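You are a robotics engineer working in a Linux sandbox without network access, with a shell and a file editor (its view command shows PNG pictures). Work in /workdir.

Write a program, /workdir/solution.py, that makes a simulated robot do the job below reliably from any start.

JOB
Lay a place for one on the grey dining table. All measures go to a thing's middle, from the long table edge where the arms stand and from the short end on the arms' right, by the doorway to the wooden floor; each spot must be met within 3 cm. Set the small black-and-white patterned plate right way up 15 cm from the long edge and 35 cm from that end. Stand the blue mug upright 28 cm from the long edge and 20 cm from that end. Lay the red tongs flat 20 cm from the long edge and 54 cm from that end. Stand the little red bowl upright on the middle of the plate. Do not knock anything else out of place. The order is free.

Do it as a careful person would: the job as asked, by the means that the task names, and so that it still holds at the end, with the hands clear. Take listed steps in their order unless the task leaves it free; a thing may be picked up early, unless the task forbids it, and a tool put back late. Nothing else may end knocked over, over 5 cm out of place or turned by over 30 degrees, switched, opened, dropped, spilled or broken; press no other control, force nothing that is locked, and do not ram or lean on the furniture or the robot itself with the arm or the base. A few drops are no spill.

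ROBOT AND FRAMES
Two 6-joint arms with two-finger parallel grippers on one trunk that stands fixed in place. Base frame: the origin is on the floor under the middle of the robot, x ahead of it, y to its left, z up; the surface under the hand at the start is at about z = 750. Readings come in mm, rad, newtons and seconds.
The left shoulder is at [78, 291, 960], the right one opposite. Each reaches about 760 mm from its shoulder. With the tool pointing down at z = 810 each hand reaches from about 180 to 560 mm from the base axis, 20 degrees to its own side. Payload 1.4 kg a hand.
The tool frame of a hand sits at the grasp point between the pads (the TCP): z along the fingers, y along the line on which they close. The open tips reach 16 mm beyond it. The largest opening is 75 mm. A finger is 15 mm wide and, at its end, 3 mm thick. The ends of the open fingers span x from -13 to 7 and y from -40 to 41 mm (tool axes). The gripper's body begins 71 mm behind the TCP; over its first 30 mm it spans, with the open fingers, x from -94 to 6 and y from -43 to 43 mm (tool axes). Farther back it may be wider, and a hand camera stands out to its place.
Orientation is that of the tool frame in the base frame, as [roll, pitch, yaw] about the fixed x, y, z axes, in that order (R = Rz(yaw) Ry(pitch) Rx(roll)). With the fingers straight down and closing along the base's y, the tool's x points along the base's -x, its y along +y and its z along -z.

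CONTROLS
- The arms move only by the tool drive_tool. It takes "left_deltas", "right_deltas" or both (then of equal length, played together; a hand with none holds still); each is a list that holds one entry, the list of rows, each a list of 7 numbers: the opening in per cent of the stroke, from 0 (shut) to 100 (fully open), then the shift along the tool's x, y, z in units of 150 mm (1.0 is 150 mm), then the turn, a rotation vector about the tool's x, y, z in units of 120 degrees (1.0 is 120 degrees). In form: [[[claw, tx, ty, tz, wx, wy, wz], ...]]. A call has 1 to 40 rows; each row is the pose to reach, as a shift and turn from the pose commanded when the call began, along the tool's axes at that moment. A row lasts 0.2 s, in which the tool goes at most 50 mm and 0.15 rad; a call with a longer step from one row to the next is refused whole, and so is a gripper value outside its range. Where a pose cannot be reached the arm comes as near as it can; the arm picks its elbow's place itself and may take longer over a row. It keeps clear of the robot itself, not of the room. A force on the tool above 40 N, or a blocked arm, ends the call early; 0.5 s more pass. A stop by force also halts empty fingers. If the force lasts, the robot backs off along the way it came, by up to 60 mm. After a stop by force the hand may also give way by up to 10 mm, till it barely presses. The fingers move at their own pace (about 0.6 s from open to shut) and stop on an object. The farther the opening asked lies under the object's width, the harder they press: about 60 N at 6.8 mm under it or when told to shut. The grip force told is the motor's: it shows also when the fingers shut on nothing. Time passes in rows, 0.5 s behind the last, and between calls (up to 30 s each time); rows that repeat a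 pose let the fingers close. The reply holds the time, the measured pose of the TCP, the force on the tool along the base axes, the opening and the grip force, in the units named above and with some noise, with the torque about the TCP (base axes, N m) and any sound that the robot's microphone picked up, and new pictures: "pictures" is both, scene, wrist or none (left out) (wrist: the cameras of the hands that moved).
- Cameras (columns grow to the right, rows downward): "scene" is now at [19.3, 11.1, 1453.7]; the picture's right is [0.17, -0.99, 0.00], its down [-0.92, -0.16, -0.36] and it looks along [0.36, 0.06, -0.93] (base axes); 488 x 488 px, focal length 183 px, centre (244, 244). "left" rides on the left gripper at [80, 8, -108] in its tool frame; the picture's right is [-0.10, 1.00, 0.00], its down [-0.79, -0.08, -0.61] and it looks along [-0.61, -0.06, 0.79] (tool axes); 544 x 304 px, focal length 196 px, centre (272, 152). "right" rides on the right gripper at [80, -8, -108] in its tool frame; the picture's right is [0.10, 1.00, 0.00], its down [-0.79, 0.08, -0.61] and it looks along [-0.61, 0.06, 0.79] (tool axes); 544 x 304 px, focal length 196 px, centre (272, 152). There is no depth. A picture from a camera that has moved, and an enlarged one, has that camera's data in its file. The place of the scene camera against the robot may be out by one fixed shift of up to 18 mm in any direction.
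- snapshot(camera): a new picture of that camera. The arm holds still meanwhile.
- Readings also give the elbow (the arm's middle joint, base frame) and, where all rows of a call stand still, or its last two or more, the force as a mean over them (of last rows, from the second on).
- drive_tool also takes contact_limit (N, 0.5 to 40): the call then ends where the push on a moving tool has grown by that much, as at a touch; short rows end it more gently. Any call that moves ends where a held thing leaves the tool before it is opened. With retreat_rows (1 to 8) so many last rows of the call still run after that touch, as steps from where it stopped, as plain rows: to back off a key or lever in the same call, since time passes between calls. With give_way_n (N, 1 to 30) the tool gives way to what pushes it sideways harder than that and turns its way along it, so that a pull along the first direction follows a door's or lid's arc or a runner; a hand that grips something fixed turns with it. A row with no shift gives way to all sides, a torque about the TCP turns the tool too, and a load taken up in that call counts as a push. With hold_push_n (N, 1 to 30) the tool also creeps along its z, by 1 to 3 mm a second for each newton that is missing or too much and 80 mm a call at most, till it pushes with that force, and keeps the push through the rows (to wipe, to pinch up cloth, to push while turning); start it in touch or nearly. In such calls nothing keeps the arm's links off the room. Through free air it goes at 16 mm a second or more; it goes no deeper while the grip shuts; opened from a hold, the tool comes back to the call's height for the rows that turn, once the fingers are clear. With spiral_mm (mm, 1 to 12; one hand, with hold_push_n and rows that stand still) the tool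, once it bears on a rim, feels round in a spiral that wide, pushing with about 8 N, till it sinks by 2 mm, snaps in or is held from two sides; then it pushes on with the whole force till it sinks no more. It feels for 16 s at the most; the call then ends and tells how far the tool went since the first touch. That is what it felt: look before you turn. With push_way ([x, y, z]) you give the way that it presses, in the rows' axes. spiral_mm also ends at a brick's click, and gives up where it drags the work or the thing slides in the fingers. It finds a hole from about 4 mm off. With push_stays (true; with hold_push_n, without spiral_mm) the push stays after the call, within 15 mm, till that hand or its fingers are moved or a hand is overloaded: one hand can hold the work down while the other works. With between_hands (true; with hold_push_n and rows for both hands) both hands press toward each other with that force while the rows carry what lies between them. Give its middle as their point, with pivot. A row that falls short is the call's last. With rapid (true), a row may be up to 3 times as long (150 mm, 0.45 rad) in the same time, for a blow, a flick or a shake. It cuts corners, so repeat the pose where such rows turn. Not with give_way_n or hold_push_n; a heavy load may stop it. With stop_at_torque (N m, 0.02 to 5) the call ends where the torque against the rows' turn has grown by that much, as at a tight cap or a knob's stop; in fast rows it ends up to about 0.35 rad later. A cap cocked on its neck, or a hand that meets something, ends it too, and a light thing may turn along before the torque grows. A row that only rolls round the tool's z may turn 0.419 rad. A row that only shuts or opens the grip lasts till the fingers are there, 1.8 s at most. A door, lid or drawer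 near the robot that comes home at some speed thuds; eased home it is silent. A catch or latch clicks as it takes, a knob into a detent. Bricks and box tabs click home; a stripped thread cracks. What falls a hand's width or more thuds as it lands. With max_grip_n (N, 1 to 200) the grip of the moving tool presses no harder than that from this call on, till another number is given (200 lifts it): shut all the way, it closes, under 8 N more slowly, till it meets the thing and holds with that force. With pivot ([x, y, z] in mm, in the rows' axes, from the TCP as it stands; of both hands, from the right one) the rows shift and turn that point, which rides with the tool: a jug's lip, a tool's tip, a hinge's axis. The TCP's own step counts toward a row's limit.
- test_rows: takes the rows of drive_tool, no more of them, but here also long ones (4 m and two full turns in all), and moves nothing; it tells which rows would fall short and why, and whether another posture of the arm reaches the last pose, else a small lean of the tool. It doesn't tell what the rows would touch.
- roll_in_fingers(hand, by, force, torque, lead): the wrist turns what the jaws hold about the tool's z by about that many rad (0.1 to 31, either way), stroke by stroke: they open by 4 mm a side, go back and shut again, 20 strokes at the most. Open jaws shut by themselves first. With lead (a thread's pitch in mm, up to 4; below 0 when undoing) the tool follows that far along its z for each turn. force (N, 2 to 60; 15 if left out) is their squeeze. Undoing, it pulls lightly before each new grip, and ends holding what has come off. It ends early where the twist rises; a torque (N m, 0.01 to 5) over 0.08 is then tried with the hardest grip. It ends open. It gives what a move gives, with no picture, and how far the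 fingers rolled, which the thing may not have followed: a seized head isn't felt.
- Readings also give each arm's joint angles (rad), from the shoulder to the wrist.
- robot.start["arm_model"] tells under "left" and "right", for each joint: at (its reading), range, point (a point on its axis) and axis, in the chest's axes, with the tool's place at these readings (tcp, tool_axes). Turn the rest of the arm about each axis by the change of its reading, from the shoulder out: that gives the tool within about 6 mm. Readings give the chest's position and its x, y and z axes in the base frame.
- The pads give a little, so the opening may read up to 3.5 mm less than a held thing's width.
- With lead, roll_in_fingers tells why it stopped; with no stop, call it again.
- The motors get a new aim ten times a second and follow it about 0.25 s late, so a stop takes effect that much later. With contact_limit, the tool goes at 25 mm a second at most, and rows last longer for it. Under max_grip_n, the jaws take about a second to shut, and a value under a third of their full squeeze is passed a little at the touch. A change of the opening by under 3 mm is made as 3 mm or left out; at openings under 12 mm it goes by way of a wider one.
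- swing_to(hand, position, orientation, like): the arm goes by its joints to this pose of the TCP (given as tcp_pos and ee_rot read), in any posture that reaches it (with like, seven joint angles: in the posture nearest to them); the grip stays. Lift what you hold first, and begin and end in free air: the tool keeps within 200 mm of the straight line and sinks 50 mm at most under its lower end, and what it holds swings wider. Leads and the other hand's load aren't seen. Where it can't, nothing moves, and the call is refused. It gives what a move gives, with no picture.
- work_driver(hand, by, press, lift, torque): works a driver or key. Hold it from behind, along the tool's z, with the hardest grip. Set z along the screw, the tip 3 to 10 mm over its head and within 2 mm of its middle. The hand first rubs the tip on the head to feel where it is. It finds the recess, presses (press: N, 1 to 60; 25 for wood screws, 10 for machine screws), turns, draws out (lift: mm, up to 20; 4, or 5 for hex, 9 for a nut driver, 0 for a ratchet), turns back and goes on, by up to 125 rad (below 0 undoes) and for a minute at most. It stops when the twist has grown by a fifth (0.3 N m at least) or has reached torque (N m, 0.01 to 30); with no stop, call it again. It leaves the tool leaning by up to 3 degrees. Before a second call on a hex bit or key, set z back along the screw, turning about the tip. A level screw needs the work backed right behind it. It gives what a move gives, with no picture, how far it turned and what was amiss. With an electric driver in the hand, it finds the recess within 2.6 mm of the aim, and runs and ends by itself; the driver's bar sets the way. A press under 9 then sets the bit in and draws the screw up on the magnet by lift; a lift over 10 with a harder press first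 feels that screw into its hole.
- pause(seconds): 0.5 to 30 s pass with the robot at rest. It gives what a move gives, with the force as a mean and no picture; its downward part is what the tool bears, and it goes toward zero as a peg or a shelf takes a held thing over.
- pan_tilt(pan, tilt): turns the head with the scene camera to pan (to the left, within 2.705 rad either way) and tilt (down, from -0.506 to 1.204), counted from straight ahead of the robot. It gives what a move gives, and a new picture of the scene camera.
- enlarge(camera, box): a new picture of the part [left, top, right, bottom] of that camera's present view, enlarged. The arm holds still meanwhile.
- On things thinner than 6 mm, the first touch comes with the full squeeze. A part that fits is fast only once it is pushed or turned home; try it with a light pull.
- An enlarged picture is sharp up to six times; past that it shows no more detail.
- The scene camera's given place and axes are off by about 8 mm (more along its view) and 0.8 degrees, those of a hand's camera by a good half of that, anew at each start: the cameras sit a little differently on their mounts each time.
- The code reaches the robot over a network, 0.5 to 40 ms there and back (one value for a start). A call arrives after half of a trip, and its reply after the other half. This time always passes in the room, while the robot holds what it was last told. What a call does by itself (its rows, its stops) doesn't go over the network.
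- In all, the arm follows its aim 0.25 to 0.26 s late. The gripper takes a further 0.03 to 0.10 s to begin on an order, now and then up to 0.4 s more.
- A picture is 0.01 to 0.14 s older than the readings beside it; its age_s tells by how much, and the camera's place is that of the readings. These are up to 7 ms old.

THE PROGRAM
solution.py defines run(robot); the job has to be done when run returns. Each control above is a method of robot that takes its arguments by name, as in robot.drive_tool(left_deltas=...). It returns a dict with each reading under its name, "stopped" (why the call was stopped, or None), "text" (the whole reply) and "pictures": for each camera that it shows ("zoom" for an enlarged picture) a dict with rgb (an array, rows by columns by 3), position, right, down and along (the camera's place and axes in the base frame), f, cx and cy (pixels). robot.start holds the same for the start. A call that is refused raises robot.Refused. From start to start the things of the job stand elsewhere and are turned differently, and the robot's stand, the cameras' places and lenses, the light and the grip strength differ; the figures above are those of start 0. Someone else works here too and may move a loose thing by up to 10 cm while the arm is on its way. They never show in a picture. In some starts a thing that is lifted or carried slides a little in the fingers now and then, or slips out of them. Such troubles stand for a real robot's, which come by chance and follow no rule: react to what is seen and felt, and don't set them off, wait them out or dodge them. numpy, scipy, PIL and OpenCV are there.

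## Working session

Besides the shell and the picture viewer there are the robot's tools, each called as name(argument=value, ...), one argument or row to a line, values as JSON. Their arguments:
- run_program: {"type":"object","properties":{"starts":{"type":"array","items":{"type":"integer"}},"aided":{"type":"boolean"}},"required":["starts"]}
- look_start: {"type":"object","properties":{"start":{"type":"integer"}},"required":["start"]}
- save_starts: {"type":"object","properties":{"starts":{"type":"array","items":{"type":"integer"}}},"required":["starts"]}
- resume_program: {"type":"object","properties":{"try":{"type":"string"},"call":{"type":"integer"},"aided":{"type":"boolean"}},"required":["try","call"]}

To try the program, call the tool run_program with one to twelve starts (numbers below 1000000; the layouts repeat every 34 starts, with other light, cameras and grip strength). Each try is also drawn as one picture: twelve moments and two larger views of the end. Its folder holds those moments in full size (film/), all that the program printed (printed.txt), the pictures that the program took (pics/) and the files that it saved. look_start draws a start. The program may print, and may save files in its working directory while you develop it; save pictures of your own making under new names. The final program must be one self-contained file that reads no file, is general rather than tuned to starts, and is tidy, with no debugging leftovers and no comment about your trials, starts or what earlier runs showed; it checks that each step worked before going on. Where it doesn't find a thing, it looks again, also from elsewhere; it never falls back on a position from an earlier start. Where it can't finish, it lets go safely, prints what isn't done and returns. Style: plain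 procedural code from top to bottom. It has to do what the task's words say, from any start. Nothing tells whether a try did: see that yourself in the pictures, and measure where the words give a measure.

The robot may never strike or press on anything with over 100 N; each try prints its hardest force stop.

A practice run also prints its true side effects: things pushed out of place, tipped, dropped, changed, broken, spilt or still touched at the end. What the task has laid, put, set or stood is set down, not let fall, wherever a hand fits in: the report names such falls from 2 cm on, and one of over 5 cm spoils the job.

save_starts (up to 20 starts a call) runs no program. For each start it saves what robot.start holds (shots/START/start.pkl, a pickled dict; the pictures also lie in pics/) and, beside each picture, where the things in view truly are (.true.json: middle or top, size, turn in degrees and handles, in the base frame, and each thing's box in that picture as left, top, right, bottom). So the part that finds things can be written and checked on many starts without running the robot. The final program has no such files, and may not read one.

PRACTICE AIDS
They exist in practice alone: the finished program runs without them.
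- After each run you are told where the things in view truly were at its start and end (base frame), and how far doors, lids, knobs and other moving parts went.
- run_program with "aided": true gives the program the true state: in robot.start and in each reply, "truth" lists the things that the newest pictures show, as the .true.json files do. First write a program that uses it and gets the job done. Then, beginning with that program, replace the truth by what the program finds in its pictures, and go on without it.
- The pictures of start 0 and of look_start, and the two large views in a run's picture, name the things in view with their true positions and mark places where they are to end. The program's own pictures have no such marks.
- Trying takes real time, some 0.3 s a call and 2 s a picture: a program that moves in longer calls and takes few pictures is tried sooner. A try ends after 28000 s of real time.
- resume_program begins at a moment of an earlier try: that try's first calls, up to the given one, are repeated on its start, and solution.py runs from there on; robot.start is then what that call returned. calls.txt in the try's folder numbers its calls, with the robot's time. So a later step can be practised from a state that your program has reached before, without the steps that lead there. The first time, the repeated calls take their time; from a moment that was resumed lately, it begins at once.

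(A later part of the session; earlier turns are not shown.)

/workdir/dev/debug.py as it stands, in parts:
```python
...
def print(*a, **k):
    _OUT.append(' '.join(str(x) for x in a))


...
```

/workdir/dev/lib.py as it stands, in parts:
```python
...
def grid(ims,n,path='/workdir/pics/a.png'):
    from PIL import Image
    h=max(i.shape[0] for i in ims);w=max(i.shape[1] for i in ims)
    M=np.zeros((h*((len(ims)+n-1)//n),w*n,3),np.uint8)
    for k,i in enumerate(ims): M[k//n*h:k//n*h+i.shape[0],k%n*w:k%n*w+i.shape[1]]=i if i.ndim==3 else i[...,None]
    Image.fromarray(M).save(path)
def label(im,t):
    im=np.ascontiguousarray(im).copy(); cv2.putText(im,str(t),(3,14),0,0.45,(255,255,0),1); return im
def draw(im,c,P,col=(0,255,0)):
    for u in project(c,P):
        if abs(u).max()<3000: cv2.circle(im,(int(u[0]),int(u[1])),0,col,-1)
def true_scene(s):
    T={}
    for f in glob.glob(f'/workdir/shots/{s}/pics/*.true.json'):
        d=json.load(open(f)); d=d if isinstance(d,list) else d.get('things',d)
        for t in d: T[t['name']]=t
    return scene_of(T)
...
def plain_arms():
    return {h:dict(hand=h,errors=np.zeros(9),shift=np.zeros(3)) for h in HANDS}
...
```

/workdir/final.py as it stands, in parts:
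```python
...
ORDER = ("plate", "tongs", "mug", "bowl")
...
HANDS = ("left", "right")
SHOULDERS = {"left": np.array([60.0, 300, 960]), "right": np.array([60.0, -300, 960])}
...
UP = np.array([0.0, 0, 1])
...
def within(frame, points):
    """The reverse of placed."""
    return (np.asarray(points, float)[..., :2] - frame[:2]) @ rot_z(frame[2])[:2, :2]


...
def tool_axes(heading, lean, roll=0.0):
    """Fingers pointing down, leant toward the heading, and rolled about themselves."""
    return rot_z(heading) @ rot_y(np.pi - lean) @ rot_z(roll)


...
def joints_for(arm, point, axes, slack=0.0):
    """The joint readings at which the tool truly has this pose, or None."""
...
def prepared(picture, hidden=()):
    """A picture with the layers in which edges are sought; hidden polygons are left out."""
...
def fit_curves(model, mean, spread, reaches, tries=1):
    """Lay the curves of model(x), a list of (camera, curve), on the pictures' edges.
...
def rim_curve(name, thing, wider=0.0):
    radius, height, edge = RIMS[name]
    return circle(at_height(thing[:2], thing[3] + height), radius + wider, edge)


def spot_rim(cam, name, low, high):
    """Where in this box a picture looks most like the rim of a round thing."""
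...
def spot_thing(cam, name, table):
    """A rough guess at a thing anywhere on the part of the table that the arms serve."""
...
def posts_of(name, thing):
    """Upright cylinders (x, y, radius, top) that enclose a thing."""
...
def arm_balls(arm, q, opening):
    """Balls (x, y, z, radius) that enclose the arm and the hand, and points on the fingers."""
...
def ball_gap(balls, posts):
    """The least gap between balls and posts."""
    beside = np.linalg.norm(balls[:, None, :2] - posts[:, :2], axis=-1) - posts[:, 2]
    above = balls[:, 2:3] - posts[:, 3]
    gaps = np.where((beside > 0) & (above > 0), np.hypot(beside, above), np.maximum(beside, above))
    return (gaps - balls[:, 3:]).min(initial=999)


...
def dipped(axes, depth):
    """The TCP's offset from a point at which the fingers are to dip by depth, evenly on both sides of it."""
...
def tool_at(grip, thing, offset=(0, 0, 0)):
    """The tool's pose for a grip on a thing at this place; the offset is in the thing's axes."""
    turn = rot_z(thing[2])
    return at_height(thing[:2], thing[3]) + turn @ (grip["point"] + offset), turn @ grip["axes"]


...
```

```bash
cd /workdir; cat dev/p4_plans.py; cat dev/p5_job.py
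```

```text
# ---------------------------------------------------------------- planning a move

def posts_of(name, thing):
    """Upright cylinders (x, y, radius, top) that enclose a thing."""
    if name == "tongs":
        posts = [(x, 0, max(12, 26 + 0.107 * x), 30) for x in range(-138, 120, 20)]
    else:
        posts = [(0, 0, RIMS[name][0] + 2, RIMS[name][1])] + [(52, 0, 10, 88), (66, 0, 11, 88)] * (name == "mug")
    posts = np.array(posts, float)
    return np.c_[placed(thing, posts[:, :2]), posts[:, 2], posts[:, 3] + thing[3]]


def posts_except(things, *names):
    return np.vstack([np.zeros((0, 4))] + [posts_of(name, thing) for name, thing in things.items() if name not in names])


def arm_balls(arm, q, opening):
    """Balls (x, y, z, radius) that enclose the arm and the hand, and points on the fingers."""
    (elbow, _), (wrist, wrist_axes), (point, axes) = arm_frames(arm["hand"], q + arm["errors"][:6])
    links = [*np.linspace(elbow, wrist, 6), wrist + wrist_axes @ [-45, 0, 74], wrist + wrist_axes @ [-45, 0, 35]]
    centres = np.vstack([point + HAND_BALLS[:, :3] @ axes.T, links]) + arm["shift"]
    fingers = point + np.vstack(finger_points(opening)) @ axes.T + arm["shift"]
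    return np.c_[centres, np.r_[HAND_BALLS[:, 3], [38] * 6, 32, 25]], np.c_[fingers, np.full(len(fingers), 2)]


def ball_gap(balls, posts):
    """The least gap between balls and posts."""
    beside = np.linalg.norm(balls[:, None, :2] - posts[:, :2], axis=-1) - posts[:, 2]
    above = balls[:, 2:3] - posts[:, 3]
    gaps = np.where((beside > 0) & (above > 0), np.hypot(beside, above), np.maximum(beside, above))
    return (gaps - balls[:, 3:]).min(initial=999)


def side_gap(posts, others):
    """The least gap, seen from above, between two sets of posts."""
    return (np.linalg.norm(posts[:, None, :2] - others[:, :2], axis=-1) - posts[:, 2:3] - others[:, 2]).min(initial=999)


def arm_gap(arm, q, opening, others, handled):
    """How far the arm stays from the shelf, the table and the things. The fingers may touch the handled thing."""
    body, fingers = arm_balls(arm, q, opening)
    balls = np.vstack([body, fingers])
    outside = np.maximum(np.maximum(SHELF_LOW - balls[:, :3], balls[:, :3] - SHELF_HIGH), 0)
    mug_handle = handled[1:] if len(handled) == 3 else handled[:0]
    return min(ball_gap(balls, others), ball_gap(body, handled), ball_gap(fingers, mug_handle),
               (np.linalg.norm(outside, axis=1) - balls[:, 3]).min(), (body[:, 2] - body[:, 3]).min() - TOP + 8)


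def thing_gap(name, place, things):
    """How far a thing at this place is from the others, and from the shelf if it is too tall for it."""
    posts = posts_of(name, place)
    to_shelf = (posts[:, 0] - posts[:, 2]).min() - SHELF_HIGH[0] if name == "mug" else 999
    return min(side_gap(posts, posts_except(things, name, "plate" if name == "bowl" else None)), to_shelf)


def dipped(axes, depth):
    """The TCP's offset from a point at which the fingers are to dip by depth, evenly on both sides of it."""
    corners = np.array([(5, 0, -50), (5, 0, 16), (-11.5, 0, 16), (-62, 0, -45)])
    outline = np.vstack([np.linspace(a, b, 30) for a, b in zip(corners, corners[1:])]) @ axes.T
    level = outline[:, 2].min() + depth
    ahead = np.cross(axes[:, 1], UP)
    span = outline[outline[:, 2] < level] @ ahead
    return -ahead * (span.min() + span.max()) / 2 - level * UP


def grips_for(name):
    """Ways to take a thing, in its own frame: the tool's pose, the opening, the way out and a cost.

    The plate is taken by its rim, one finger sliding in under it; the tongs across both legs;
    the mug and the bowl, which are wider than the stroke, by their wall.
    """
    grips = []
    if name == "plate":
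        for heading in np.radians(np.arange(0, 360, 6)):
            for side in (1, -1):
                axes, ahead = tool_axes(heading, np.radians(65), side * np.pi / 2), rot_z(heading)[:, 0]
                lower_tip = axes @ [-7, -np.sign(axes[2, 1]) * 16, 16]
                grips.append({"point": -ahead * (RIMS[name][0] - 16) + 0.5 * UP - lower_tip, "axes": axes, "opening": 26,
                              "way": [-ahead * 32, -ahead * 32 + 40 * UP], "cost": 0})
    elif name == "tongs":
        for heading in (0, np.pi):
            for lean in (-30, -15, 0, 15, 30, 45):
                axes = tool_axes(heading, np.radians(lean))
                grips.append({"point": np.array([-32, 0, 28]) + dipped(axes, 22), "axes": axes, "opening": STROKE,
                              "way": [65 * UP], "cost": abs(lean - 8) * 0.3})
    else:
        radius, height, _ = RIMS[name]
        for lean in (0, 15, 30, 45, 58):
            offset = dipped(tool_axes(0, np.radians(lean)), 24 if name == "mug" else 21)
            for heading in np.radians(np.arange(0, 360, 15)):
                for side in (1, -1):
                    point = rot_z(heading) @ (offset + [0, side * (radius - 1), height])
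                    grips.append({"point": point, "axes": tool_axes(heading, np.radians(lean)), "opening": 40,
                                  "way": [60 * UP], "cost": abs(lean - 10) * 0.3})
    return grips


def tool_at(grip, thing, offset=(0, 0, 0)):
    """The tool's pose for a grip on a thing at this place; the offset is in the thing's axes."""
    turn = rot_z(thing[2])
    return at_height(thing[:2], thing[3]) + turn @ (grip["point"] + offset), turn @ grip["axes"]


def lifted(name, place):
    return np.r_[place[:3], TOP + CARRY_HEIGHTS[name]]


def stand_worth(arm, grip, name, place, others):
    """How well the hand can come to a thing at this place: well clear, off the joints' ends, not twisted."""
    worths = []
    for offset in (np.zeros(3), *grip["way"]):
        q = joints_for(arm, *tool_at(grip, place, offset))
        gap = -1 if q is None else arm_gap(arm, q, grip["opening"], others, posts_of(name, place))
        if gap < LEAST_GAP:
            return -np.inf
        leeway = np.minimum(q - JOINTS_LOW, JOINTS_HIGH - q).min()
        worths.append(min(gap, 30) + 60 * min(leeway, 0.25) - 3 * abs(q[4]) - abs(q[5]))
    return min(worths) - grip["cost"]


def way_down(arm, grip, place):
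    """Joint path from the raised posture, by a place high over a thing, to where the hand hovers before it."""
    hover = joints_for(arm, *tool_at(grip, place, grip["way"][-1]), slack=0.2)
    high = joints_for(arm, *tool_at(grip, place, grip["way"][-1] + 70 * UP))
    return [turned_to(hover), 0.6 * hover + 0.4 * turned_to(hover) if high is None else high, hover]


def postures_down(arm, grip, place):
    path = way_down(arm, grip, place)
    return [q for a, b in zip(path, path[1:]) for q in np.linspace(a, b, 6)]


def carry_route(arm, grip, name, goal, things):
    """Places through which a thing can be carried low over the table, or None."""
    start, others = things[name], posts_except(things, name)
    across = rot_z(np.pi / 2)[:2, :2] @ (goal - start)[:2] / max(np.linalg.norm((goal - start)[:2]), 1)
    detours = [(0.5, 0)] + [(t, side * far) for far in (50, 100, 160, 230) for t in (0.5, 0.15, 0.85) for side in (1, -1)]
    at_ends = min(thing_gap(name, place, things) for place in (start, goal))
    for wanted in (20, LEAST_GAP):
        for t, far in detours:
            via = start + (goal - start) * t + np.r_[across * far, 0, 0]
            route = np.vstack([np.linspace(a, b, 2 + int(np.linalg.norm((b - a)[:3] * [1, 1, 120]) / 20))[1:]
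                               for a, b in ((start, via), (via, goal))])
            for place in (lifted(name, place) for place in route):
                q = joints_for(arm, *tool_at(grip, place))
                if (q is None or thing_gap(name, place, things) < min(wanted, at_ends - 1)
                        or arm_gap(arm, q, 10, others, others[:0]) < min(wanted, 12)):
                    break
            else:
                return route
    return None


def plan_move(arms, things, name, goals):
    """The best way to bring a thing to one of the goals (x, y, yaw, foot height), or None."""
    thing, others = things[name], posts_except(things, name)
    goals = [goal for goal in goals if thing_gap(name, goal, things) > LEAST_GAP]
    if not goals or (name == "plate" and bowl_on_plate(things)):
        return None
    options = []
    for arm in arms.values():
        picks = [(stand_worth(arm, grip, name, thing, others), grip) for grip in grips_for(name)]
        for pick, grip in sorted(picks, key=lambda pick: -pick[0])[:16]:
            for goal in goals if pick > -np.inf else ():
                turn = wrapped(goal[2] - thing[2])
                value = pick + stand_worth(arm, grip, name, goal, others)
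                value -= 5 * abs(turn) + 0.05 * np.linalg.norm((goal - thing)[:2])
                if value > -np.inf:
                    options.append((value, arm, grip, np.r_[goal[:2], thing[2] + turn, goal[3]]))
    for value, arm, grip, goal in sorted(options, key=lambda option: -option[0])[:40]:
        clear = all(arm_gap(arm, q, grip["opening"], np.vstack([others, posts_of(name, place)]), others[:0]) >= LEAST_GAP
                    for place in (thing, goal) for q in postures_down(arm, grip, place))
        route = carry_route(arm, grip, name, goal, things) if clear else None
        if route is not None:
            return {"name": name, "arm": arm, "grip": grip, "start": thing, "route": route, "value": value}
    return None


def room_taken(plan):
    """The balls that the arm and the posts that the thing sweep in a move."""
    arm, grip, name, places = plan["arm"], plan["grip"], plan["name"], [plan["start"], *plan["route"]]
    postures = [joints_for(arm, *tool_at(grip, lifted(name, place)), slack=0.2) for place in places]
    for place in (places[0], places[-1]):
        postures += postures_down(arm, grip, place) + [joints_for(arm, *tool_at(grip, place, at)) for at in (0, grip["way"][0])]
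    balls = [part for q in postures if q is not None for part in arm_balls(arm, q, grip["opening"])]
    return np.vstack(balls), np.vstack([posts_of(name, place) for place in places])


def bowl_on_plate(things):
    return {"bowl", "plate"} <= set(things) and np.linalg.norm((things["bowl"] - things["plate"])[:2]) < 105


def spot_of(scene, name):
    """Where a thing's middle belongs."""
    return scene["things"]["plate"][:2] if name == "bowl" else placed(scene["table"], SPOTS[name])


def goals_of(scene, name):
    yaws = scene["table"][2] + np.radians(np.arange(0, 360, {"tongs": 180, "plate": 6}.get(name, 15)))
    foot = TOP + PLATE_FLOOR * (name == "bowl")
    return [np.r_[spot_of(scene, name) - placed((0, 0, yaw), MIDDLES[name]), yaw, foot] for yaw in yaws]


def miss_of(scene, name):
    """How far a thing is from its spot."""
    things = scene["things"]
    if name not in things or (name == "bowl" and "plate" not in things):
        return np.inf
    return np.linalg.norm(placed(things[name], MIDDLES[name]) - spot_of(scene, name))


def plan_aside(arms, scene, name, room):
    """A move that takes a thing out of the room that another move needs: to its own spot, or else to a free one."""
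    things = scene["things"]
    spots = placed(scene["table"], grid_over((130, 100), (500, 900), 45).reshape(-1, 2))
    spots = spots[np.argsort(np.linalg.norm(spots - things[name][:2], axis=1))]
    aside = [np.r_[spot, things[name][2] + turn, TOP] for spot in spots for turn in ((0,) if name == "tongs" else (0, 0.5, -0.5))]
    for goals in ([] if name == "bowl" else goals_of(scene, name), aside):
        goals = [goal for goal in goals if ball_gap(room[0], posts_of(name, goal)) > 30
                 and side_gap(room[1], posts_of(name, goal)) > 30 and side_gap(posts_of(name, goal), posts_except(things, name)) > 25]
        plan = plan_move(arms, things, name, goals[:60])
        if plan:
            return plan
    return None


def plan_toward(arms, scene, name):
    """The move that sets a thing in its place, or one that makes room for that; None if there is neither."""
    things, goals = scene["things"], goals_of(scene, name)
    direct = plan_move(arms, things, name, goals)
    if direct:
        return direct
    others = [other for other in ("tongs", "mug", "bowl", "plate") if other in things and other != name]
    for count in (1, 2, 3):
        for hindering in combinations(others, count):
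            wanted = plan_move(arms, {key: thing for key, thing in things.items() if key not in hindering}, name, goals)
            for other in hindering if wanted else ():
                plan = plan_aside(arms, scene, other, room_taken(wanted))
                if plan:
                    return plan
    return None


def next_plan(arms, scene, undone):
    for name in undone:
        if miss_of(scene, name) < np.inf and not (name == "bowl" and "plate" in undone):
            plan = plan_toward(arms, scene, name)
            if plan:
                return plan
    return None


# ---------------------------------------------------------------- doing a move

def sight(robot, arm, scene, name, tries=1):
    """The thing as the hand's camera sees it; None if it is no longer where it was."""
    view = correct_arm(arm, look(robot, arm), scene, tries)
    return measure_thing(view, name, scene["things"][name], 12)


def take(robot, scene, plan):
    """Grip a thing and lift it. Returns what went wrong, or None."""
    arm, name, grip, thing = plan["arm"], plan["name"], plan["grip"], plan["start"]
    stop = follow(robot, arm, way_down(arm, grip, thing)[:2], 42, opening=grip["opening"])
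    if stop:
        return stop
    sight(robot, arm, scene, name, tries=10)
    stop = reach(robot, arm, [tool_at(grip, thing, grip["way"][-1])], 20)
    if stop:
        return stop
    seen = sight(robot, arm, scene, name, tries=3)
    if seen is None:
        return "it is no longer there"
    for offset in (*grip["way"][-2::-1], np.zeros(3)):
        pose = tool_at(grip, seen, offset)
        stop = reach(robot, arm, [pose], 10) or settle(robot, arm, pose, 2.5)
        if stop:
            return stop
    look(robot, arm)
    if set_fingers(robot, arm, 0) < 1.5:
        return "the fingers shut on nothing"
    look(robot, arm)
    point, axes = pose_of(arm)
    arm.update(weight=WEIGHTS[name], load_at=axes.T @ (at_height(seen[:2], point[2]) - point), unloaded_sag=arm["sag"])
    pose = tool_at(grip, lifted(name, seen))
    stop = reach(robot, arm, [pose], 8) or settle(robot, arm, pose, 5)
    look(robot, arm)
    return stop


def put(robot, scene, plan):
    arm, name, grip, goal = plan["arm"], plan["name"], plan["grip"], plan["route"][-1]
    poses = [tool_at(grip, lifted(name, place)) for place in plan["route"]]
    stop = reach(robot, arm, poses, 18) or settle(robot, arm, poses[-1], 4)
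    look(robot, arm)
    stop = stop or reach(robot, arm, [tool_at(grip, goal, 2 * UP)], 5, free=False)
    if stop:
        return stop
    arm.update(weight=0.0, sag=arm["unloaded_sag"])
    stop = reach(robot, arm, [tool_at(grip, goal, -2 * UP)], 5, free=False)
    look(robot, arm)
    return stop


def let_go(robot, plan):
    arm, grip = plan["arm"], plan["grip"]
    arm["weight"] = 0.0
    set_fingers(robot, arm, grip["opening"])
    point, axes = pose_of(arm)
    turn = axes @ grip["axes"].T
    heading = rot_z(np.arctan2(turn[1, 0] - turn[0, 1], turn[0, 0] + turn[1, 1]))
    reach(robot, arm, [(point + heading @ offset, axes) for offset in grip["way"]], 12, free=False)
    high = joints_for(arm, point + heading @ grip["way"][-1] + 70 * UP, axes)
    if high is not None:
        follow(robot, arm, [high], 25)
    park(robot, arm)


def run(robot):
    arms = {hand: new_arm(robot.start, hand) for hand in HANDS}
    first_looks = [(arm, arm["q"], hand_picture(arm, robot.start)) for arm in arms.values()]
    park(robot, arms["right"])
    scene = survey_table(robot, arms, 0.2, 1.05)
    survey_things(robot, scene)
    for arm, q, cam in first_looks:
        now, arm["q"] = arm["q"], q
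        correct_arm(arm, cam, scene, 20)
        arm["q"] = now
    for _ in range(9):
        undone = [name for name in ORDER if miss_of(scene, name) > GOOD_ENOUGH]
        plan = next_plan(arms, scene, undone)
        if plan is None:
            break
        trouble = take(robot, scene, plan) or put(robot, scene, plan)
        print("RESULT", plan["name"], trouble or "set down")
        let_go(robot, plan)
        survey_things(robot, scene)
    print("Not done:", [name for name in ORDER if miss_of(scene, name) > GOOD_ENOUGH])
```

```bash
cd /workdir; cat dev/debug.py dev/lib.py dev/tp.py dev/t.py dev/show.py dev/t0.py; ls runs; ls
```

```text
# ================================================================ development only
import pickle
np.set_printoptions(precision=1, suppress=True, linewidth=200)
LOG = []
_NAMES = {'plate': 'side plate', 'bowl': 'ramekin', 'mug': 'mug', 'tongs': 'tongs'}
_STATE = {'truth': {}}


def _wrap(name, after):
    inner = globals()[name]

    def outer(*a, **k):
        r = inner(*a, **k)
        after(r, *a, **k)
        return r
    globals()[name] = outer


def _light(cam):
    return {k: cam[k] for k in ('rgb', 'position', 'right', 'down', 'along', 'f', 'cx', 'cy', 'clear')}


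def _tr(reply):
    for t in reply.get('truth') or []:
        _STATE['truth'][t['name']] = t


def _drive(r, robot, arm, commands, opening=None, **o):
    rep, h = arm['reply'], arm['hand']
    p, R = pose_of(arm)
    print(f"   drive {h[0]} t={rep['time']:.1f} n={len(commands)} tcp={p} lag={np.degrees(commands[-1] - arm['q'])} F={np.array(rep[h + '_ft_force'])} gap={rep[h + '_finger_gap']} gf={rep[h + '_grip_force']}", o or '', ('STOP ' + str(r)) if r else '')
    extra = [l for l in rep['text'].splitlines() if not l.startswith(('left_', 'right_', 'time', 'chest', 'head', 'truth'))]
    if extra and (r or any('sound' in l or 'heard' in l for l in extra)):
        print('     text:', ' / '.join(extra)[:400])


def _look(r, robot, arm):
    LOG.append(dict(tag='look', hand=arm['hand'], q=arm['q'].copy(), errors=arm['errors'].copy(), cov=arm['cov'].copy(), cam=_light(r), gap=arm['reply'][arm['hand'] + '_finger_gap']))
    print('  look', len(LOG) - 1)


def _correct(r, arm, cam, scene, *a, **k):
    print('  errors', arm['hand'][0], np.degrees(arm['errors'][:6]), arm['errors'][6:], 'hits', _STATE['fit']['hits'], 'of', _STATE['fit']['seen'], 'strain %.1f' % _STATE['fit']['strain'], 'tcp', pose_of(arm)[0])
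    LOG.append(dict(tag='corrected', hand=arm['hand'], cam=_light(r), table=scene['table'], things=dict(scene['things'])))


def _survey(r, robot, scene, *a, **k):
    print('survey', {n: np.r_[within(scene['table'], placed(t, MIDDLES[n])), np.degrees(t[2])] for n, t in scene['things'].items()})
    LOG.append(dict(tag='survey', table=scene['table'], things=dict(scene['things'])))


def _plan(p, arms, scene, *a, **k):
    if p:
        name, things = p['name'], scene['things']
        z = p['grip']['axes'][:, 2]
        print(f"PLAN {name} {p['arm']['hand']} lean {np.degrees(np.arccos(-z[2])):.0f} from {things[name]} to {p['route'][-1]} n={len(p['route'])}")


_wrap('drive', _drive)
_wrap('look', _look)
_wrap('fit_curves', lambda r, *a, **k: _STATE.update(fit=r))
_wrap('correct_arm', _correct)
_wrap('survey_things', _survey)
_wrap('next_plan', _plan)
_wrap('head_view', lambda r, *a, **k: LOG.append(dict(tag='head', cam=_light(r))))
_wrap('sight', lambda r, robot, arm, scene, name, *a, **k: print('  sight', name, None if r is None else r - scene['things'][name]))
_run = run


_OUT = []
_print = print


def print(*a, **k):
    _OUT.append(' '.join(str(x) for x in a))


def run(robot):
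    try:
        _run(robot)
    finally:
        open('trace.txt', 'w').write('\n'.join(_OUT) + '\n')
        _print(' | '.join(l[:150].replace('RESULT ', '') for l in _OUT if l.startswith(('RESULT', 'Not done', 'Done', 'NOTE'))))
        pickle.dump(LOG, open('log.pkl', 'wb'))
import pickle,time,json,glob
for f in ('p1_geometry','p2_pictures','p3_arms','p4_plans'): exec(compile(open(f'/workdir/dev/{f}.py').read(),f,'exec'))
exec(open('/workdir/dev/vis.py').read().split('def top')[0].split('def ground')[0].replace('def project','def _p'))
np.set_printoptions(precision=1,suppress=True,linewidth=170)
NAMES={'plate':'side plate','bowl':'ramekin','mug':'mug','tongs':'tongs'}
def grid(ims,n,path='/workdir/pics/a.png'):
    from PIL import Image
    h=max(i.shape[0] for i in ims);w=max(i.shape[1] for i in ims)
    M=np.zeros((h*((len(ims)+n-1)//n),w*n,3),np.uint8)
    for k,i in enumerate(ims): M[k//n*h:k//n*h+i.shape[0],k%n*w:k%n*w+i.shape[1]]=i if i.ndim==3 else i[...,None]
    Image.fromarray(M).save(path)
def label(im,t):
    im=np.ascontiguousarray(im).copy(); cv2.putText(im,str(t),(3,14),0,0.45,(255,255,0),1); return im
def draw(im,c,P,col=(0,255,0)):
    for u in project(c,P):
        if abs(u).max()<3000: cv2.circle(im,(int(u[0]),int(u[1])),0,col,-1)
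def true_scene(s):
    T={}
    for f in glob.glob(f'/workdir/shots/{s}/pics/*.true.json'):
        d=json.load(open(f)); d=d if isinstance(d,list) else d.get('things',d)
        for t in d: T[t['name']]=t
    return scene_of(T)
def scene_of(T):
    tb=np.r_[np.array(T['dining table']['centre'][:2])-[467.5,680],0]
    th={n:np.r_[np.array(T[m]['centre'][:2])-{'mug':(17.9,0),'tongs':(0,14)}.get(n,(0,0)),0,750.] for n,m in NAMES.items() if m in T}
    return dict(table=tb,things=th)
def plain_arms():
    return {h:dict(hand=h,errors=np.zeros(9),shift=np.zeros(3)) for h in HANDS}
def describe(p):
    g=p['grip'];a=g['axes'];z=a[:,2]; d=p['route'][-1]
    return f"{p['name']}:{p['arm']['hand'][0]} lean{np.degrees(np.arccos(-z[2])):.0f} y{np.degrees(np.arctan2(a[1,1],a[0,1]))-90:.0f} turn{np.degrees(d[2]):.0f} n{len(p['route'])}"
import sys
exec(open('/workdir/dev/lib.py').read())
for s in range(34):
    sc=true_scene(s); arms=plain_arms(); out=[]; t0=time.time()
    for k in range(8):
        und=[n for n in ORDER if miss_of(sc,n)>12]
        p=next_plan(arms,sc,und)
        if not p: break
        sc['things'][p['name']]=p['route'][-1]
        out.append(f"{p['name']}{'' if miss_of(sc,p['name'])<5 else '*'}:{p['arm']['hand'][0]} {p['value']:.0f}")
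    print(s,' | '.join(out),'LEFT:',und,f'{time.time()-t0:.1f}s')
import pickle,time
for f in ('p1_geometry','p2_pictures'): exec(open(f'/workdir/dev/{f}.py').read())
np.set_printoptions(precision=1,suppress=True,linewidth=170)
NAMES={'plate':'side plate','bowl':'ramekin','mug':'mug','tongs':'tongs'}
def shelf(c): return [project(c,[(170,-430,895),(170,430,895),(-60,430,895),(-60,-430,895)])]
for s in (2, 4, 7, 11, 12, 13, 18, 20, 22, 28, 31, 32):
    D={l['tag']:l for l in pickle.load(open(f'/workdir/runs/007_start{s}/log.pkl','rb'))};T={t['name']:t for l in D.values() for t in l['r']['truth']}
    C={t:(lambda c:prepared(c,shelf(c)))(list(D[t]['r']['pictures'].values())[0]) for t in D if t[:4] in('scen','near','work','zoom')}
    t0=time.time();x=find_table([C['sceneA'],C['nearA'],C['workB']]);t1=time.time()
    if x is None: print(s,'no table');continue
    tb=np.array(T['dining table']['centre'][:2])-[467.5,680]
    C={t:moved(c,rot_vec([x[3],x[4],0]),c['position']+x[5]*UP) for t,c in C.items()}
    out=[]
    for n in ORDER:
        g=spot_thing(C['workB'],n,x[:3]); m=measure_thing(C['zoom '+NAMES[n]],n,g,12) if g is not None else None
        if m is None: out.append(f'{n} FAIL {g}'); continue
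        if n=='mug': m[2]=handle_direction(C['zoom mug'],m)
        mid=placed(m,{'mug':(17.9,0),'tongs':(0,14)}.get(n,(0,0)))
        out.append(f"{n} {within(x[:3],mid)-(T[NAMES[n]]['centre'][:2]-tb)} {np.degrees(m[2]-x[2]):.0f}")
    print(s,x[:2]-tb,round(np.degrees(x[2]),1),round(x[5]),*out,f'{t1-t0:.1f} {time.time()-t1:.1f}')
import sys
exec(open('/workdir/dev/lib.py').read())
L=pickle.load(open(glob.glob(f'/workdir/runs/{sys.argv[1]}/log.pkl')[0],'rb'))
if len(sys.argv)<3:
    print([(i,l['tag'][:4]) for i,l in enumerate(L)]); sys.exit()
ims=[]
for i in map(int,sys.argv[3:]):
    l=L[i]; c=l['cam']; im=c['rgb'].copy()
    if l['tag']=='corrected':
        for n,t in l['things'].items():
            if n in RIMS: draw(im,c,rim_curve(n,t)[0])
        for cv in table_curves(l['table'])[:2]: draw(im,c,cv[0])
    if l['tag']=='look':
        e=cv2.morphologyEx(c['clear'],cv2.MORPH_GRADIENT,np.ones((2,2),np.uint8))>0; im[e]=(0,160,160)
    if im.shape[0]>400: im=cv2.resize(im,(380,380),interpolation=cv2.INTER_AREA)
    ims.append(label(im,i))
grid(ims,int(sys.argv[2]))
exec(open('/workdir/dev/lib.py').read())
def prep(c):
    p=prepared(c); p['clear']=c['clear']; return p
def arc(centre, radius, facing, half, edge, count):
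    a = facing + half * np.linspace(-1, 1, 2*count+1)[1::2]
    outward = np.stack([np.cos(a), np.sin(a), 0 * a], 1)
    return centre + radius * outward, np.cross(UP, outward), edge
def outline(name,thing,eye,x):
    radius,height,edge=RIMS[name]; c=thing[:2]+x[:2]
    rim,foot=at_height(c,750+height),at_height(c,752)
    dx,dy=eye[:2]-c; facing,half=np.arctan2(dy,dx),np.arccos(min(radius/np.hypot(dx,dy),0.9))
    cur=[arc(rim,radius+x[2],facing,half,edge,30),arc(rim,radius+x[3],facing+np.pi,np.pi-half,'any',24),arc(foot,radius+x[4],facing,half,edge.replace('+','-'),24)]
    for s,e in ((1,edge),(-1,edge.replace('+','-'))):
        o=rot_z(facing+s*half)[:,0]
        cur.append(segment(rim+(radius+x[5])*o-8*UP,foot+(radius+x[6])*o+4*UP,e,8))
    return cur
for name in ('mug','bowl'):
  for kind in ('wrist','head'):
    R=[];H=[]
    for f in sorted(glob.glob('/workdir/runs/010_start*/log.pkl')):
        L=pickle.load(open(f,'rb'))
        for i,l in enumerate(L):
            if kind=='wrist' and l['tag']=='corrected' and name in l['things']: c=l['cam'];t=l['things'][name]
            elif kind=='head' and i==8: c=L[6 if name=='mug' else 7]['cam'];t=l['things'][name]
            else: continue
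            if kind=='wrist' and np.linalg.norm(c['position'][:2]-t[:2])>170: continue
            c=prep(c)
            ft=fit_curves(lambda x:[(c,cv) for cv in outline(name,t,c['position'],x)],np.zeros(7),[1,1,2,2,3,3,3],(6,3,2))
            if ft['hits'].sum()>40: R.append(ft['x']);H.append(np.r_[ft['hits'],ft['seen']])
    print(name,kind,len(R),np.median(R,0),np.std(R,0),np.mean(H,0))
002_start1
004_start0
005_start0
005_start1
005_start11
005_start13
006_start26
007_start11
007_start12
007_start13
007_start18
007_start2
007_start20
007_start22
007_start28
007_start31
007_start32
007_start4
007_start7
008_start4
008_start7
009_start4
009_start7
010_start0
010_start1
010_start11
010_start13
010_start18
010_start2
010_start20
010_start22
010_start27
010_start3
010_start6
010_start9
011_start2
012_start2
__pycache__
dev
final.py
k0.py
lst.py
mk.sh
mont.py
pics
runs
shots
solution.py
start0
```

```bash
cd /workdir; cat dev/x1.py | head -30; for s in 1 3 6 20 27; do grep -E "^survey|^PLAN|RESULT" runs/010_start$s/trace.txt | tail -4; done; python dev/show.py 010_start1
```

```text
def run(robot):
    import re
    h = 'right'
    arm = new_arm(robot.start, 'left'); park(robot, arm)
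    arm = new_arm(robot.start, h); park(robot, arm)
    point, axes = forward(h, arm['command'])
    def rows(poses): return np.array([[[53, *axes.T @ (p - point) / 150, *turn_of(axes.T @ r) / np.radians(120)] for p, r in poses]]).tolist()
    rng = np.random.default_rng(1); out = []
    while len(out) < 260:
        y = rng.uniform(-420, 150)
        if len(out) % 2: R = tool_axes(np.radians(rng.uniform(40, 140)), np.radians(65), rng.choice([-1, 1]) * np.pi / 2); z = rng.uniform(775, 830)
        else: R = tool_axes(np.radians(rng.uniform(-90, 150)), np.radians(rng.choice([0, 15, 30, 45]))); z = rng.uniform(775, 900)
        line = [(np.array([x, y, z]), R) for x in np.arange(380, 120, -8.0)]
        qs = [inverse(h, *p) for p in line]
        ok = [q is not None and (q > JOINTS_LOW).all() and (q < JOINTS_HIGH).all() for q in qs]
        line = [p for p, o in zip(line, ok) if o]; qs = [q for q, o in zip(qs, ok) if o]
        if len(line) < 10: continue
        head = [forward(h, q) for q in np.linspace(turned_to(qs[0]), qs[0], 4)[:-1]]
        r = robot.test_rows(right_deltas=rows(head + line))
        out.append((qs, r['text']))
    pickle.dump(out, open('self.pkl', 'wb'))
survey {'plate': array([150.5, 345. ,   0. ]), 'tongs': array([202.8, 540.7,   1. ]), 'mug': array([275.3, 199.5,  -4. ]), 'bowl': array([438.7, 316.4,   0. ])}
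PLAN bowl right lean 30 from [ 616.9 -123.1    0.   750. ] to [328.9 -92.3   0.5 754. ] n=16
RESULT bowl set down
survey {'plate': array([150.5, 345.1,   0. ]), 'tongs': array([202.8, 540.7,   1. ]), 'mug': array([275.2, 199.5,  -4. ])}
survey {'plate': array([147.9, 350.6,   0. ]), 'tongs': array([193.1, 541.4,   0. ]), 'mug': array([277.7, 196.3,  -4. ]), 'bowl': array([403.4, 283.1,   0. ])}
PLAN bowl right lean 30 from [575.6 -76.9   0.  750. ] to [320.7  -7.3  -0.3 754. ] n=14
RESULT bowl set down
survey {'plate': array([147.9, 350.7,   0. ]), 'tongs': array([193.1, 541.4,   0. ]), 'mug': array([277.8, 196.4,  -4. ])}
survey {'plate': array([151. , 352.3,   0. ]), 'tongs': array([202.3, 543.7,  -1. ]), 'mug': array([274.6, 195.1, -20. ]), 'bowl': array([441.1, 361.5,   0. ])}
PLAN bowl right lean 30 from [559.4 -22.1   0.  750. ] to [269.2 -28.5  -0.  754. ] n=16
RESULT bowl set down
survey {'plate': array([150.7, 352.4,   0. ]), 'tongs': array([202.3, 543.7,  -1. ]), 'mug': array([274.6, 195.1, -20. ])}
survey {'plate': array([154.8, 347.8,   0. ]), 'tongs': array([201.3, 539.2,   0. ]), 'mug': array([274.3, 195.1,  -8. ]), 'bowl': array([399.7, 338.3,   0. ])}
PLAN bowl right lean 15 from [574.2 -46.    0.  750. ] to [329.3 -36.9   0.  754. ] n=14
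RESULT bowl set down
survey {'plate': array([154.8, 348. ,   0. ]), 'tongs': array([201.3, 539.2,   0. ]), 'mug': array([274.3, 195.1,  -8. ])}
survey {'plate': array([151.1, 349.3,   0. ]), 'tongs': array([199. , 539.3,  -1. ]), 'mug': array([273.2, 203. ,  -4. ]), 'bowl': array([423.8, 431.8,   0. ])}
PLAN bowl left lean 30 from [594.2  43.6   0.  750. ] to [321.6 -39.3   0.  754. ] n=16
RESULT bowl set down
survey {'plate': array([151.1, 349.3,   0. ]), 'tongs': array([199.5, 539.3,  -1. ]), 'mug': array([273.3, 203. ,  -4. ])}
[(0, 'head'), (1, 'head'), (2, 'head'), (3, 'head'), (4, 'head'), (5, 'head'), (6, 'head'), (7, 'head'), (8, 'surv'), (9, 'corr'), (10, 'corr'), (11, 'look'), (12, 'corr'), (13, 'look'), (14, 'corr'), (15, 'look'), (16, 'look'), (17, 'look'), (18, 'look'), (19, 'look'), (20, 'head'), (21, 'head'), (22, 'head'), (23, 'head'), (24, 'head'), (25, 'surv'), (26, 'look'), (27, 'corr'), (28, 'look'), (29, 'corr'), (30, 'look'), (31, 'look'), (32, 'look'), (33, 'look'), (34, 'look'), (35, 'head'), (36, 'head'), (37, 'head'), (38, 'head'), (39, 'head'), (40, 'surv'), (41, 'look'), (42, 'corr'), (43, 'look'), (44, 'corr'), (45, 'look'), (46, 'look'), (47, 'look'), (48, 'look'), (49, 'head'), (50, 'head'), (51, 'head'), (52, 'head'), (53, 'head'), (54, 'surv'), (55, 'look'), (56, 'corr'), (57, 'look'), (58, 'corr'), (59, 'look'), (60, 'look'), (61, 'look'), (62, 'look'), (63, 'look'), (64, 'head'), (65, 'head'), (66, 'head'), (67, 'head'), (68, 'head'), (69, 'surv'), (70, 'look'), (71, 'corr'), (72, 'look'), (73, 'corr'), (74, 'look'), (75, 'look'), (76, 'look'), (77, 'look'), (78, 'look'), (79, 'head'), (80, 'head'), (81, 'head'), (82, 'head'), (83, 'head'), (84, 'surv'), (85, 'look'), (86, 'corr'), (87, 'look'), (88, 'corr'), (89, 'look'), (90, 'look'),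 (91, 'look'), (92, 'look'), (93, 'look'), (94, 'head'), (95, 'head'), (96, 'head'), (97, 'head'), (98, 'head'), (99, 'surv')]
```

```bash
cd /workdir; cat > dev/t1.py <<'E'
exec(open('/workdir/dev/lib.py').read())
def prep(c):
    p=prepared(c); p['clear']=c['clear']; return p
ims=[]
for s in (1,3,6,20,27,0):
    L=pickle.load(open(f'/workdir/runs/010_start{s}/log.pkl','rb'))
    sv=L[-1]; ov=prep(L[-6]['cam']); c=prep(L[-2]['cam'])
    g=spot_thing(ov,'bowl',sv['table']); print(s,g,sv['things']['plate'])
    g[3]+=4
    g2=np.array([*spot_rim(c,'bowl',g[:2]-12,g[:2]+12),0,754])
    fit = fit_curves(lambda x: [(c, rim_curve('bowl', [x[0], x[1], 0, 754], x[2]))],[g2[0], g2[1], 0], [5, 5, 1], (6, 3, 2))
    print(g2,fit['x'],fit['hits'],fit['seen'])
    im=c['rgb'].copy(); draw(im,c,rim_curve('bowl',[*fit['x'][:2],0,754])[0]); ims.append(label(im,s))
grid(ims,3)
E
python dev/t1.py
```

```text
1 [773.1 445.8   0.  750. ] [328.9 -92.2   0.  750. ]
[780.4 439.1   0.  754. ] [779.9 437.3  -0.1] [4] [80]
3 [787.2 514.9   0.  750. ] [320.7  -7.2   0.  750. ]
[784.5 510.2   0.  754. ] [783.5 508.1  -0.1] [4] [80]
6 [652.1 519.2   0.  750. ] [268.9 -28.3   0.  750. ]
[663.4 510.5   0.  754. ] [663.3 508.5  -0.1] [3] [80]
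20 [730.8 506.3   0.  750. ] [329.3 -36.7   0.  750. ]
[740.1 499.6   0.  754. ] [739.9 500.    0. ] [1] [80]
27 [707.  510.5   0.  750. ] [321.7 -39.3   0.  750. ]
[714.3 503.8   0.  754. ] [714.5 504.2   0. ] [2] [80]
0 [338.8   1.6   0.  750. ] [333.2   4.5   0.  750. ]
[342.1   0.9   0.  754. ] [339.7   1.6   0.2] [68] [80]
```

View /workdir/pics/a.png

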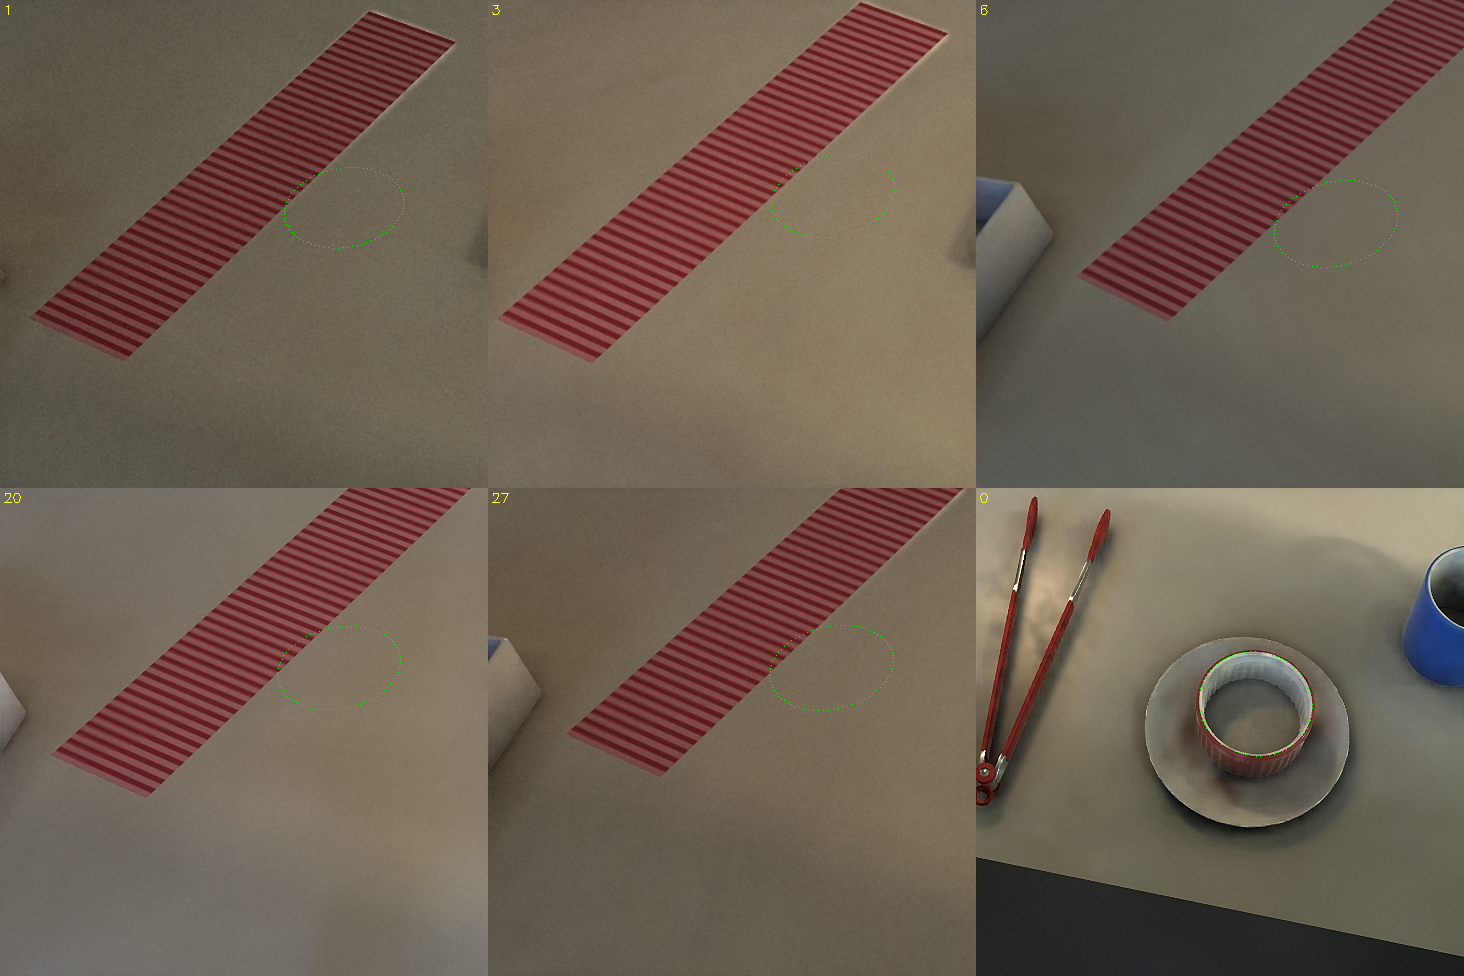

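```bash
cd /workdir; tail -8 runs/010_start2/trace.txt | cut -c1-260; tail -5 runs/010_start2/printed.txt; tail -5 runs/010_start2/calls.txt | cut -c1-200; cat > dev/t1.py <<'E'
exec(open('/workdir/dev/lib.py').read())
R=[]
for s in range(34):
    sc=true_scene(s); t=sc['things']
    R.append([s,*sc['table'][:2]]+[min(np.linalg.norm(t[n][:2]-SHOULDERS[h][:2]) for h in HANDS) for n in ORDER]+list(t['bowl'][:2])+list(within(sc['table'],t['bowl'])))
R=np.array(R); print(R[np.argsort(-R[:,6])][:12])
E
python dev/t1.py
```

```text
   drive r t=168.3 n=24 tcp=[ 166.8 -190.3 1003.6] lag=[-65.3  15.4 -23.5  -7.3   5.8 -11.7] F=[ 1.9 -1.2  1.1] gap=75.1 gf=0.0  
survey {'plate': array([152.5, 344. ,   0. ]), 'tongs': array([201.6, 545.4,   1. ]), 'bowl': array([466.6, 274. ,   0. ])}
PLAN bowl right lean 30 from [ 645.3 -168.1    0.   750. ] to [332.4 -93.1  -0.  754. ] n=18
   drive r t=171.3 n=19 tcp=[  -5.9 -120.7 1028.1] lag=[-87.3  50.9 -48.1 -27.7  14.6 -36.5] F=[ 1.1 -3.3 -1.5] gap=40.0 gf=0.0  
   drive r t=172.1 n=1 tcp=[  -5.9 -120.7 1028.1] lag=[-87.3  50.9 -48.1 -27.7  14.6 -36.5] F=[ 1.3 -3.1 -1.3] gap=40.0 gf=0.1 {'pictures': 'wrist'} 
  look 97
  errors r [-0.3 -0.2  0.4 -0.7  1.3  3.4] [12.3  3.5  1.8] hits [71  0  0  0] of [80  0  0  0] strain 3.1 tcp [  -1.7 -122.5 1028. ]
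  sight bowl None
           ~~~~~~~~~~~~^^
Refused: row 1 steps farther than a row can; nothing moved
138 169.4 s enlarge
139 169.6 s enlarge
140 169.6 s enlarge
141 171.3 s drive_tool
142 172.1 s drive_tool
[[  11.   270.5 -290.   381.3  345.7  278.7  701.5  696.     4.   425.5  294. ]
 [  18.   270.5 -390.   453.5  467.9  253.1  680.7  672.    -2.   401.5  388. ]
 [  24.   220.5 -390.   408.3  504.5  373.   668.4  666.   -18.   445.5  372. ]
 [  23.   220.5 -390.   465.2  363.6  234.1  647.3  651.   -36.   430.5  354. ]
 [  31.   220.5 -340.   425.9  489.7  427.9  634.6  624.    -9.   403.5  331. ]
 [  26.   220.5 -390.   450.6  465.2  398.3  628.6  645.   -70.   424.5  320. ]
 [  17.   170.5 -390.   420.6  408.9  302.7  624.5  612.     8.   441.5  398. ]
 [  10.   170.5 -440.   446.5  424.4  286.1  624.1  610.    -5.   439.5  435. ]
 [  19.   170.5 -340.   294.8  393.6  242.4  622.9  626.    40.   455.5  380. ]
 [   4.   220.5 -340.   446.   444.   386.1  620.9  645.    92.   424.5  432. ]
 [  22.   220.5 -340.   428.5  390.   251.5  616.   645.  -107.   424.5  233. ]
 [  15.   170.5 -340.   376.   379.3  295.4  610.1  620.    58.   449.5  398. ]]
```

```bash
cd /workdir; cat > dev/t1.py <<'E'
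exec(open('/workdir/dev/lib.py').read())
arm=plain_arms()['right']
for lean in (0,15,30,45,52,58,62,66,70):
  for depth in (21,16):
    best=0
    off=dipped(tool_axes(0,np.radians(lean)),depth)
    for d in np.arange(500,800,2.):
        ok=True
        for hd in (0,):
            grip={'point':off+[0,41.7,46],'axes':tool_axes(0,np.radians(lean)),'opening':40,'way':[60*UP],'cost':0}
            pl=np.array([60+d,-300-41.7,0,750])
            qs=[joints_for(arm,*tool_at(grip,pl,o)) for o in (0*UP,60*UP)]
            if all(q is not None for q in qs): best=np.hypot(d,41.7); qq=qs[0]; g=grip; p=pl
    body,f=arm_balls(arm,qq,40)
    print(lean,depth,round(best),np.degrees(qq),off,'body over table',(body[:,2]-body[:,3]).min()-750,'fingers',f[:,2].min()-750,'gap to bowl',ball_gap(body,posts_of('bowl',p)))
E
python dev/t1.py; python - <<'E'
import pickle
s=pickle.load(open('/workdir/shots/11/start.pkl','rb'))
print(s['arm_model']['right'])
E
```

```text
{'at': [0.60615, 0.38572, 0.0, 1.47306, 1.28858, 1.56469, 0.60214], 'range': [[-2.58309, 3.01942], [-1.53589, 2.05949], [0.0, 0.0], [0.03491, 3.05433], [-1.53589, 1.53589], [0.03491, 3.10669], [-2.05949, 2.05949]], 'point': [[60.0, -300.0, -40.9], [76.4, -288.6, 0.0], [76.4, -288.6, 0.0], [158.1, -232.0, 244.6], [365.1, -88.5, 232.5], [397.3, -66.2, 158.3], [364.5, -88.7, 123.2]], 'axis': [[0.0, 0.0, 1.0], [-0.5697, 0.8219, 0.0], [0.0, 0.0, 0.0], [-0.5697, 0.8219, 0.0], [-0.5697, 0.8219, 0.0], [-0.8219, -0.5696, 0.0059], [-0.0083, 0.0016, -1.0]], 'slides': [False, False, False, False, False, False, False], 'tcp': [319.4, -88.6, -7.4], 'tool_axes': [[-1.0, -0.0039, 0.0083], [-0.0039, 1.0, 0.0017], [-0.0083, 0.0016, -1.0]]}Traceback (most recent call last):
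  File "/workdir/dev/t1.py", line 14, in <module>
    body,f=arm_balls(arm,qq,40)
                         ^^
NameError: name 'qq' is not defined. Did you mean: 'qs'?
```

```bash
cd /workdir; sed -i 's/np.arange(500,800,2.)/np.arange(400,800,2.)/' dev/t1.py; python dev/t1.py
```

```text
0 21 484 [ 0.  67.7 42.6 69.7 -0.   0. ] [-11.1  -0.   -5. ] body over table 109.0 fingers 25.0 gap to bowl 63.0
0 16 480 [ 0.  66.5 43.9 69.6 -0.   0. ] [-9.3 -0.  -0. ] body over table 114.00000000000023 fingers 30.000000000000227 gap to bowl 68.00000000000023
15 21 544 [ 0.  67.2 42.6 55.1 -0.   0. ] [-8.  -0.  -4.3] body over table 103.22707738231179 fingers 25.000000000000227 gap to bowl 63.406719958022904
15 16 542 [ 0.  66.4 43.2 55.4 -0.   0. ] [-7.5  0.   0.7] body over table 108.22707738231156 fingers 30.0 gap to bowl 68.40671995802268
30 21 607 [ 0.  69.6 41.  39.3 -0.   0. ] [-6.  -0.  -4.6] body over table 72.35125168440834 fingers 25.000000000000114 gap to bowl 56.83459118601286
30 16 607 [ 0.  69.  41.1 39.9 -0.   0. ] [-6.7  0.   0.4] body over table 77.35125168440823 fingers 30.0 gap to bowl 61.834591186012744
45 21 667 [ 0.  74.8 37.7 22.5 -0.   0. ] [-3.2 -0.  -6.2] body over table 36.476659402887094 fingers 25.000000000000114 gap to bowl 45.43268031343288
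45 16 669 [ 0.  73.8 38.7 22.6 -0.   0. ] [-6.4 -0.  -1.2] body over table 41.47665940288698 fingers 30.0 gap to bowl 51.03562801388253
52 21 693 [ 0.  78.6 34.5 14.9 -0.   0. ] [-2.1 -0.  -7.2] body over table 18.703862321180054 fingers 24.999999999999886 gap to bowl 39.62778029097039
52 16 695 [ 0.  77.7 35.2 15.1 -0.   0. ] [-4.7 -0.  -2.2] body over table 23.703862321180168 fingers 30.0 gap to bowl 45.237556619126345
58 21 711 [ 0.  82.6 30.6  8.8 -0.   0. ] [ 1.1  0.  -8.3] body over table 3.2260586101183435 fingers 25.000000000000114 gap to bowl 33.62861336748443
58 16 713 [ 0.  80.8 33.3  8.  -0.   0. ] [-2.7 -0.  -3.3] body over table 8.226058610118343 fingers 30.000000000000114 gap to bowl 39.80504312599083
62 21 721 [ 0.  85.5 27.8  4.7 -0.   0. ] [ 3.4  0.  -9.1] body over table -7.12870942782547 fingers 25.0 gap to bowl 29.348353083360557
62 16 725 [ 0.  84.  29.9  4.2 -0.   0. ] [-1.6 -0.  -4.1] body over table -2.12870942782547 fingers 30.0 gap to bowl 36.20044031232751
66 21 727 [ 0.  87.3 27.4 -0.8 -0.   0. ] [ 6.9  0.  -9.9] body over table -17.453619009492627 fingers 25.0 gap to bowl 24.295997717089506
66 16 733 [ 0.  87.2 26.5  0.2 -0.   0. ] [ 1.7  0.  -4.9] body over table -12.453619009492627 fingers 30.0 gap to bowl 31.327669993451018
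70 21 729 [ 0.  88.1 29.3 -7.5 -0.   0. ] [ 11.7   0.  -10.8] body over table -27.698368213257595 fingers 25.0 gap to bowl 18.30122751229311
70 16 737 [ 0.  88.5 27.4 -5.9 -0.   0. ] [ 5.2  0.  -5.8] body over table -22.69836821325771 fingers 29.999999999999886 gap to bowl 26.15723532880058
```

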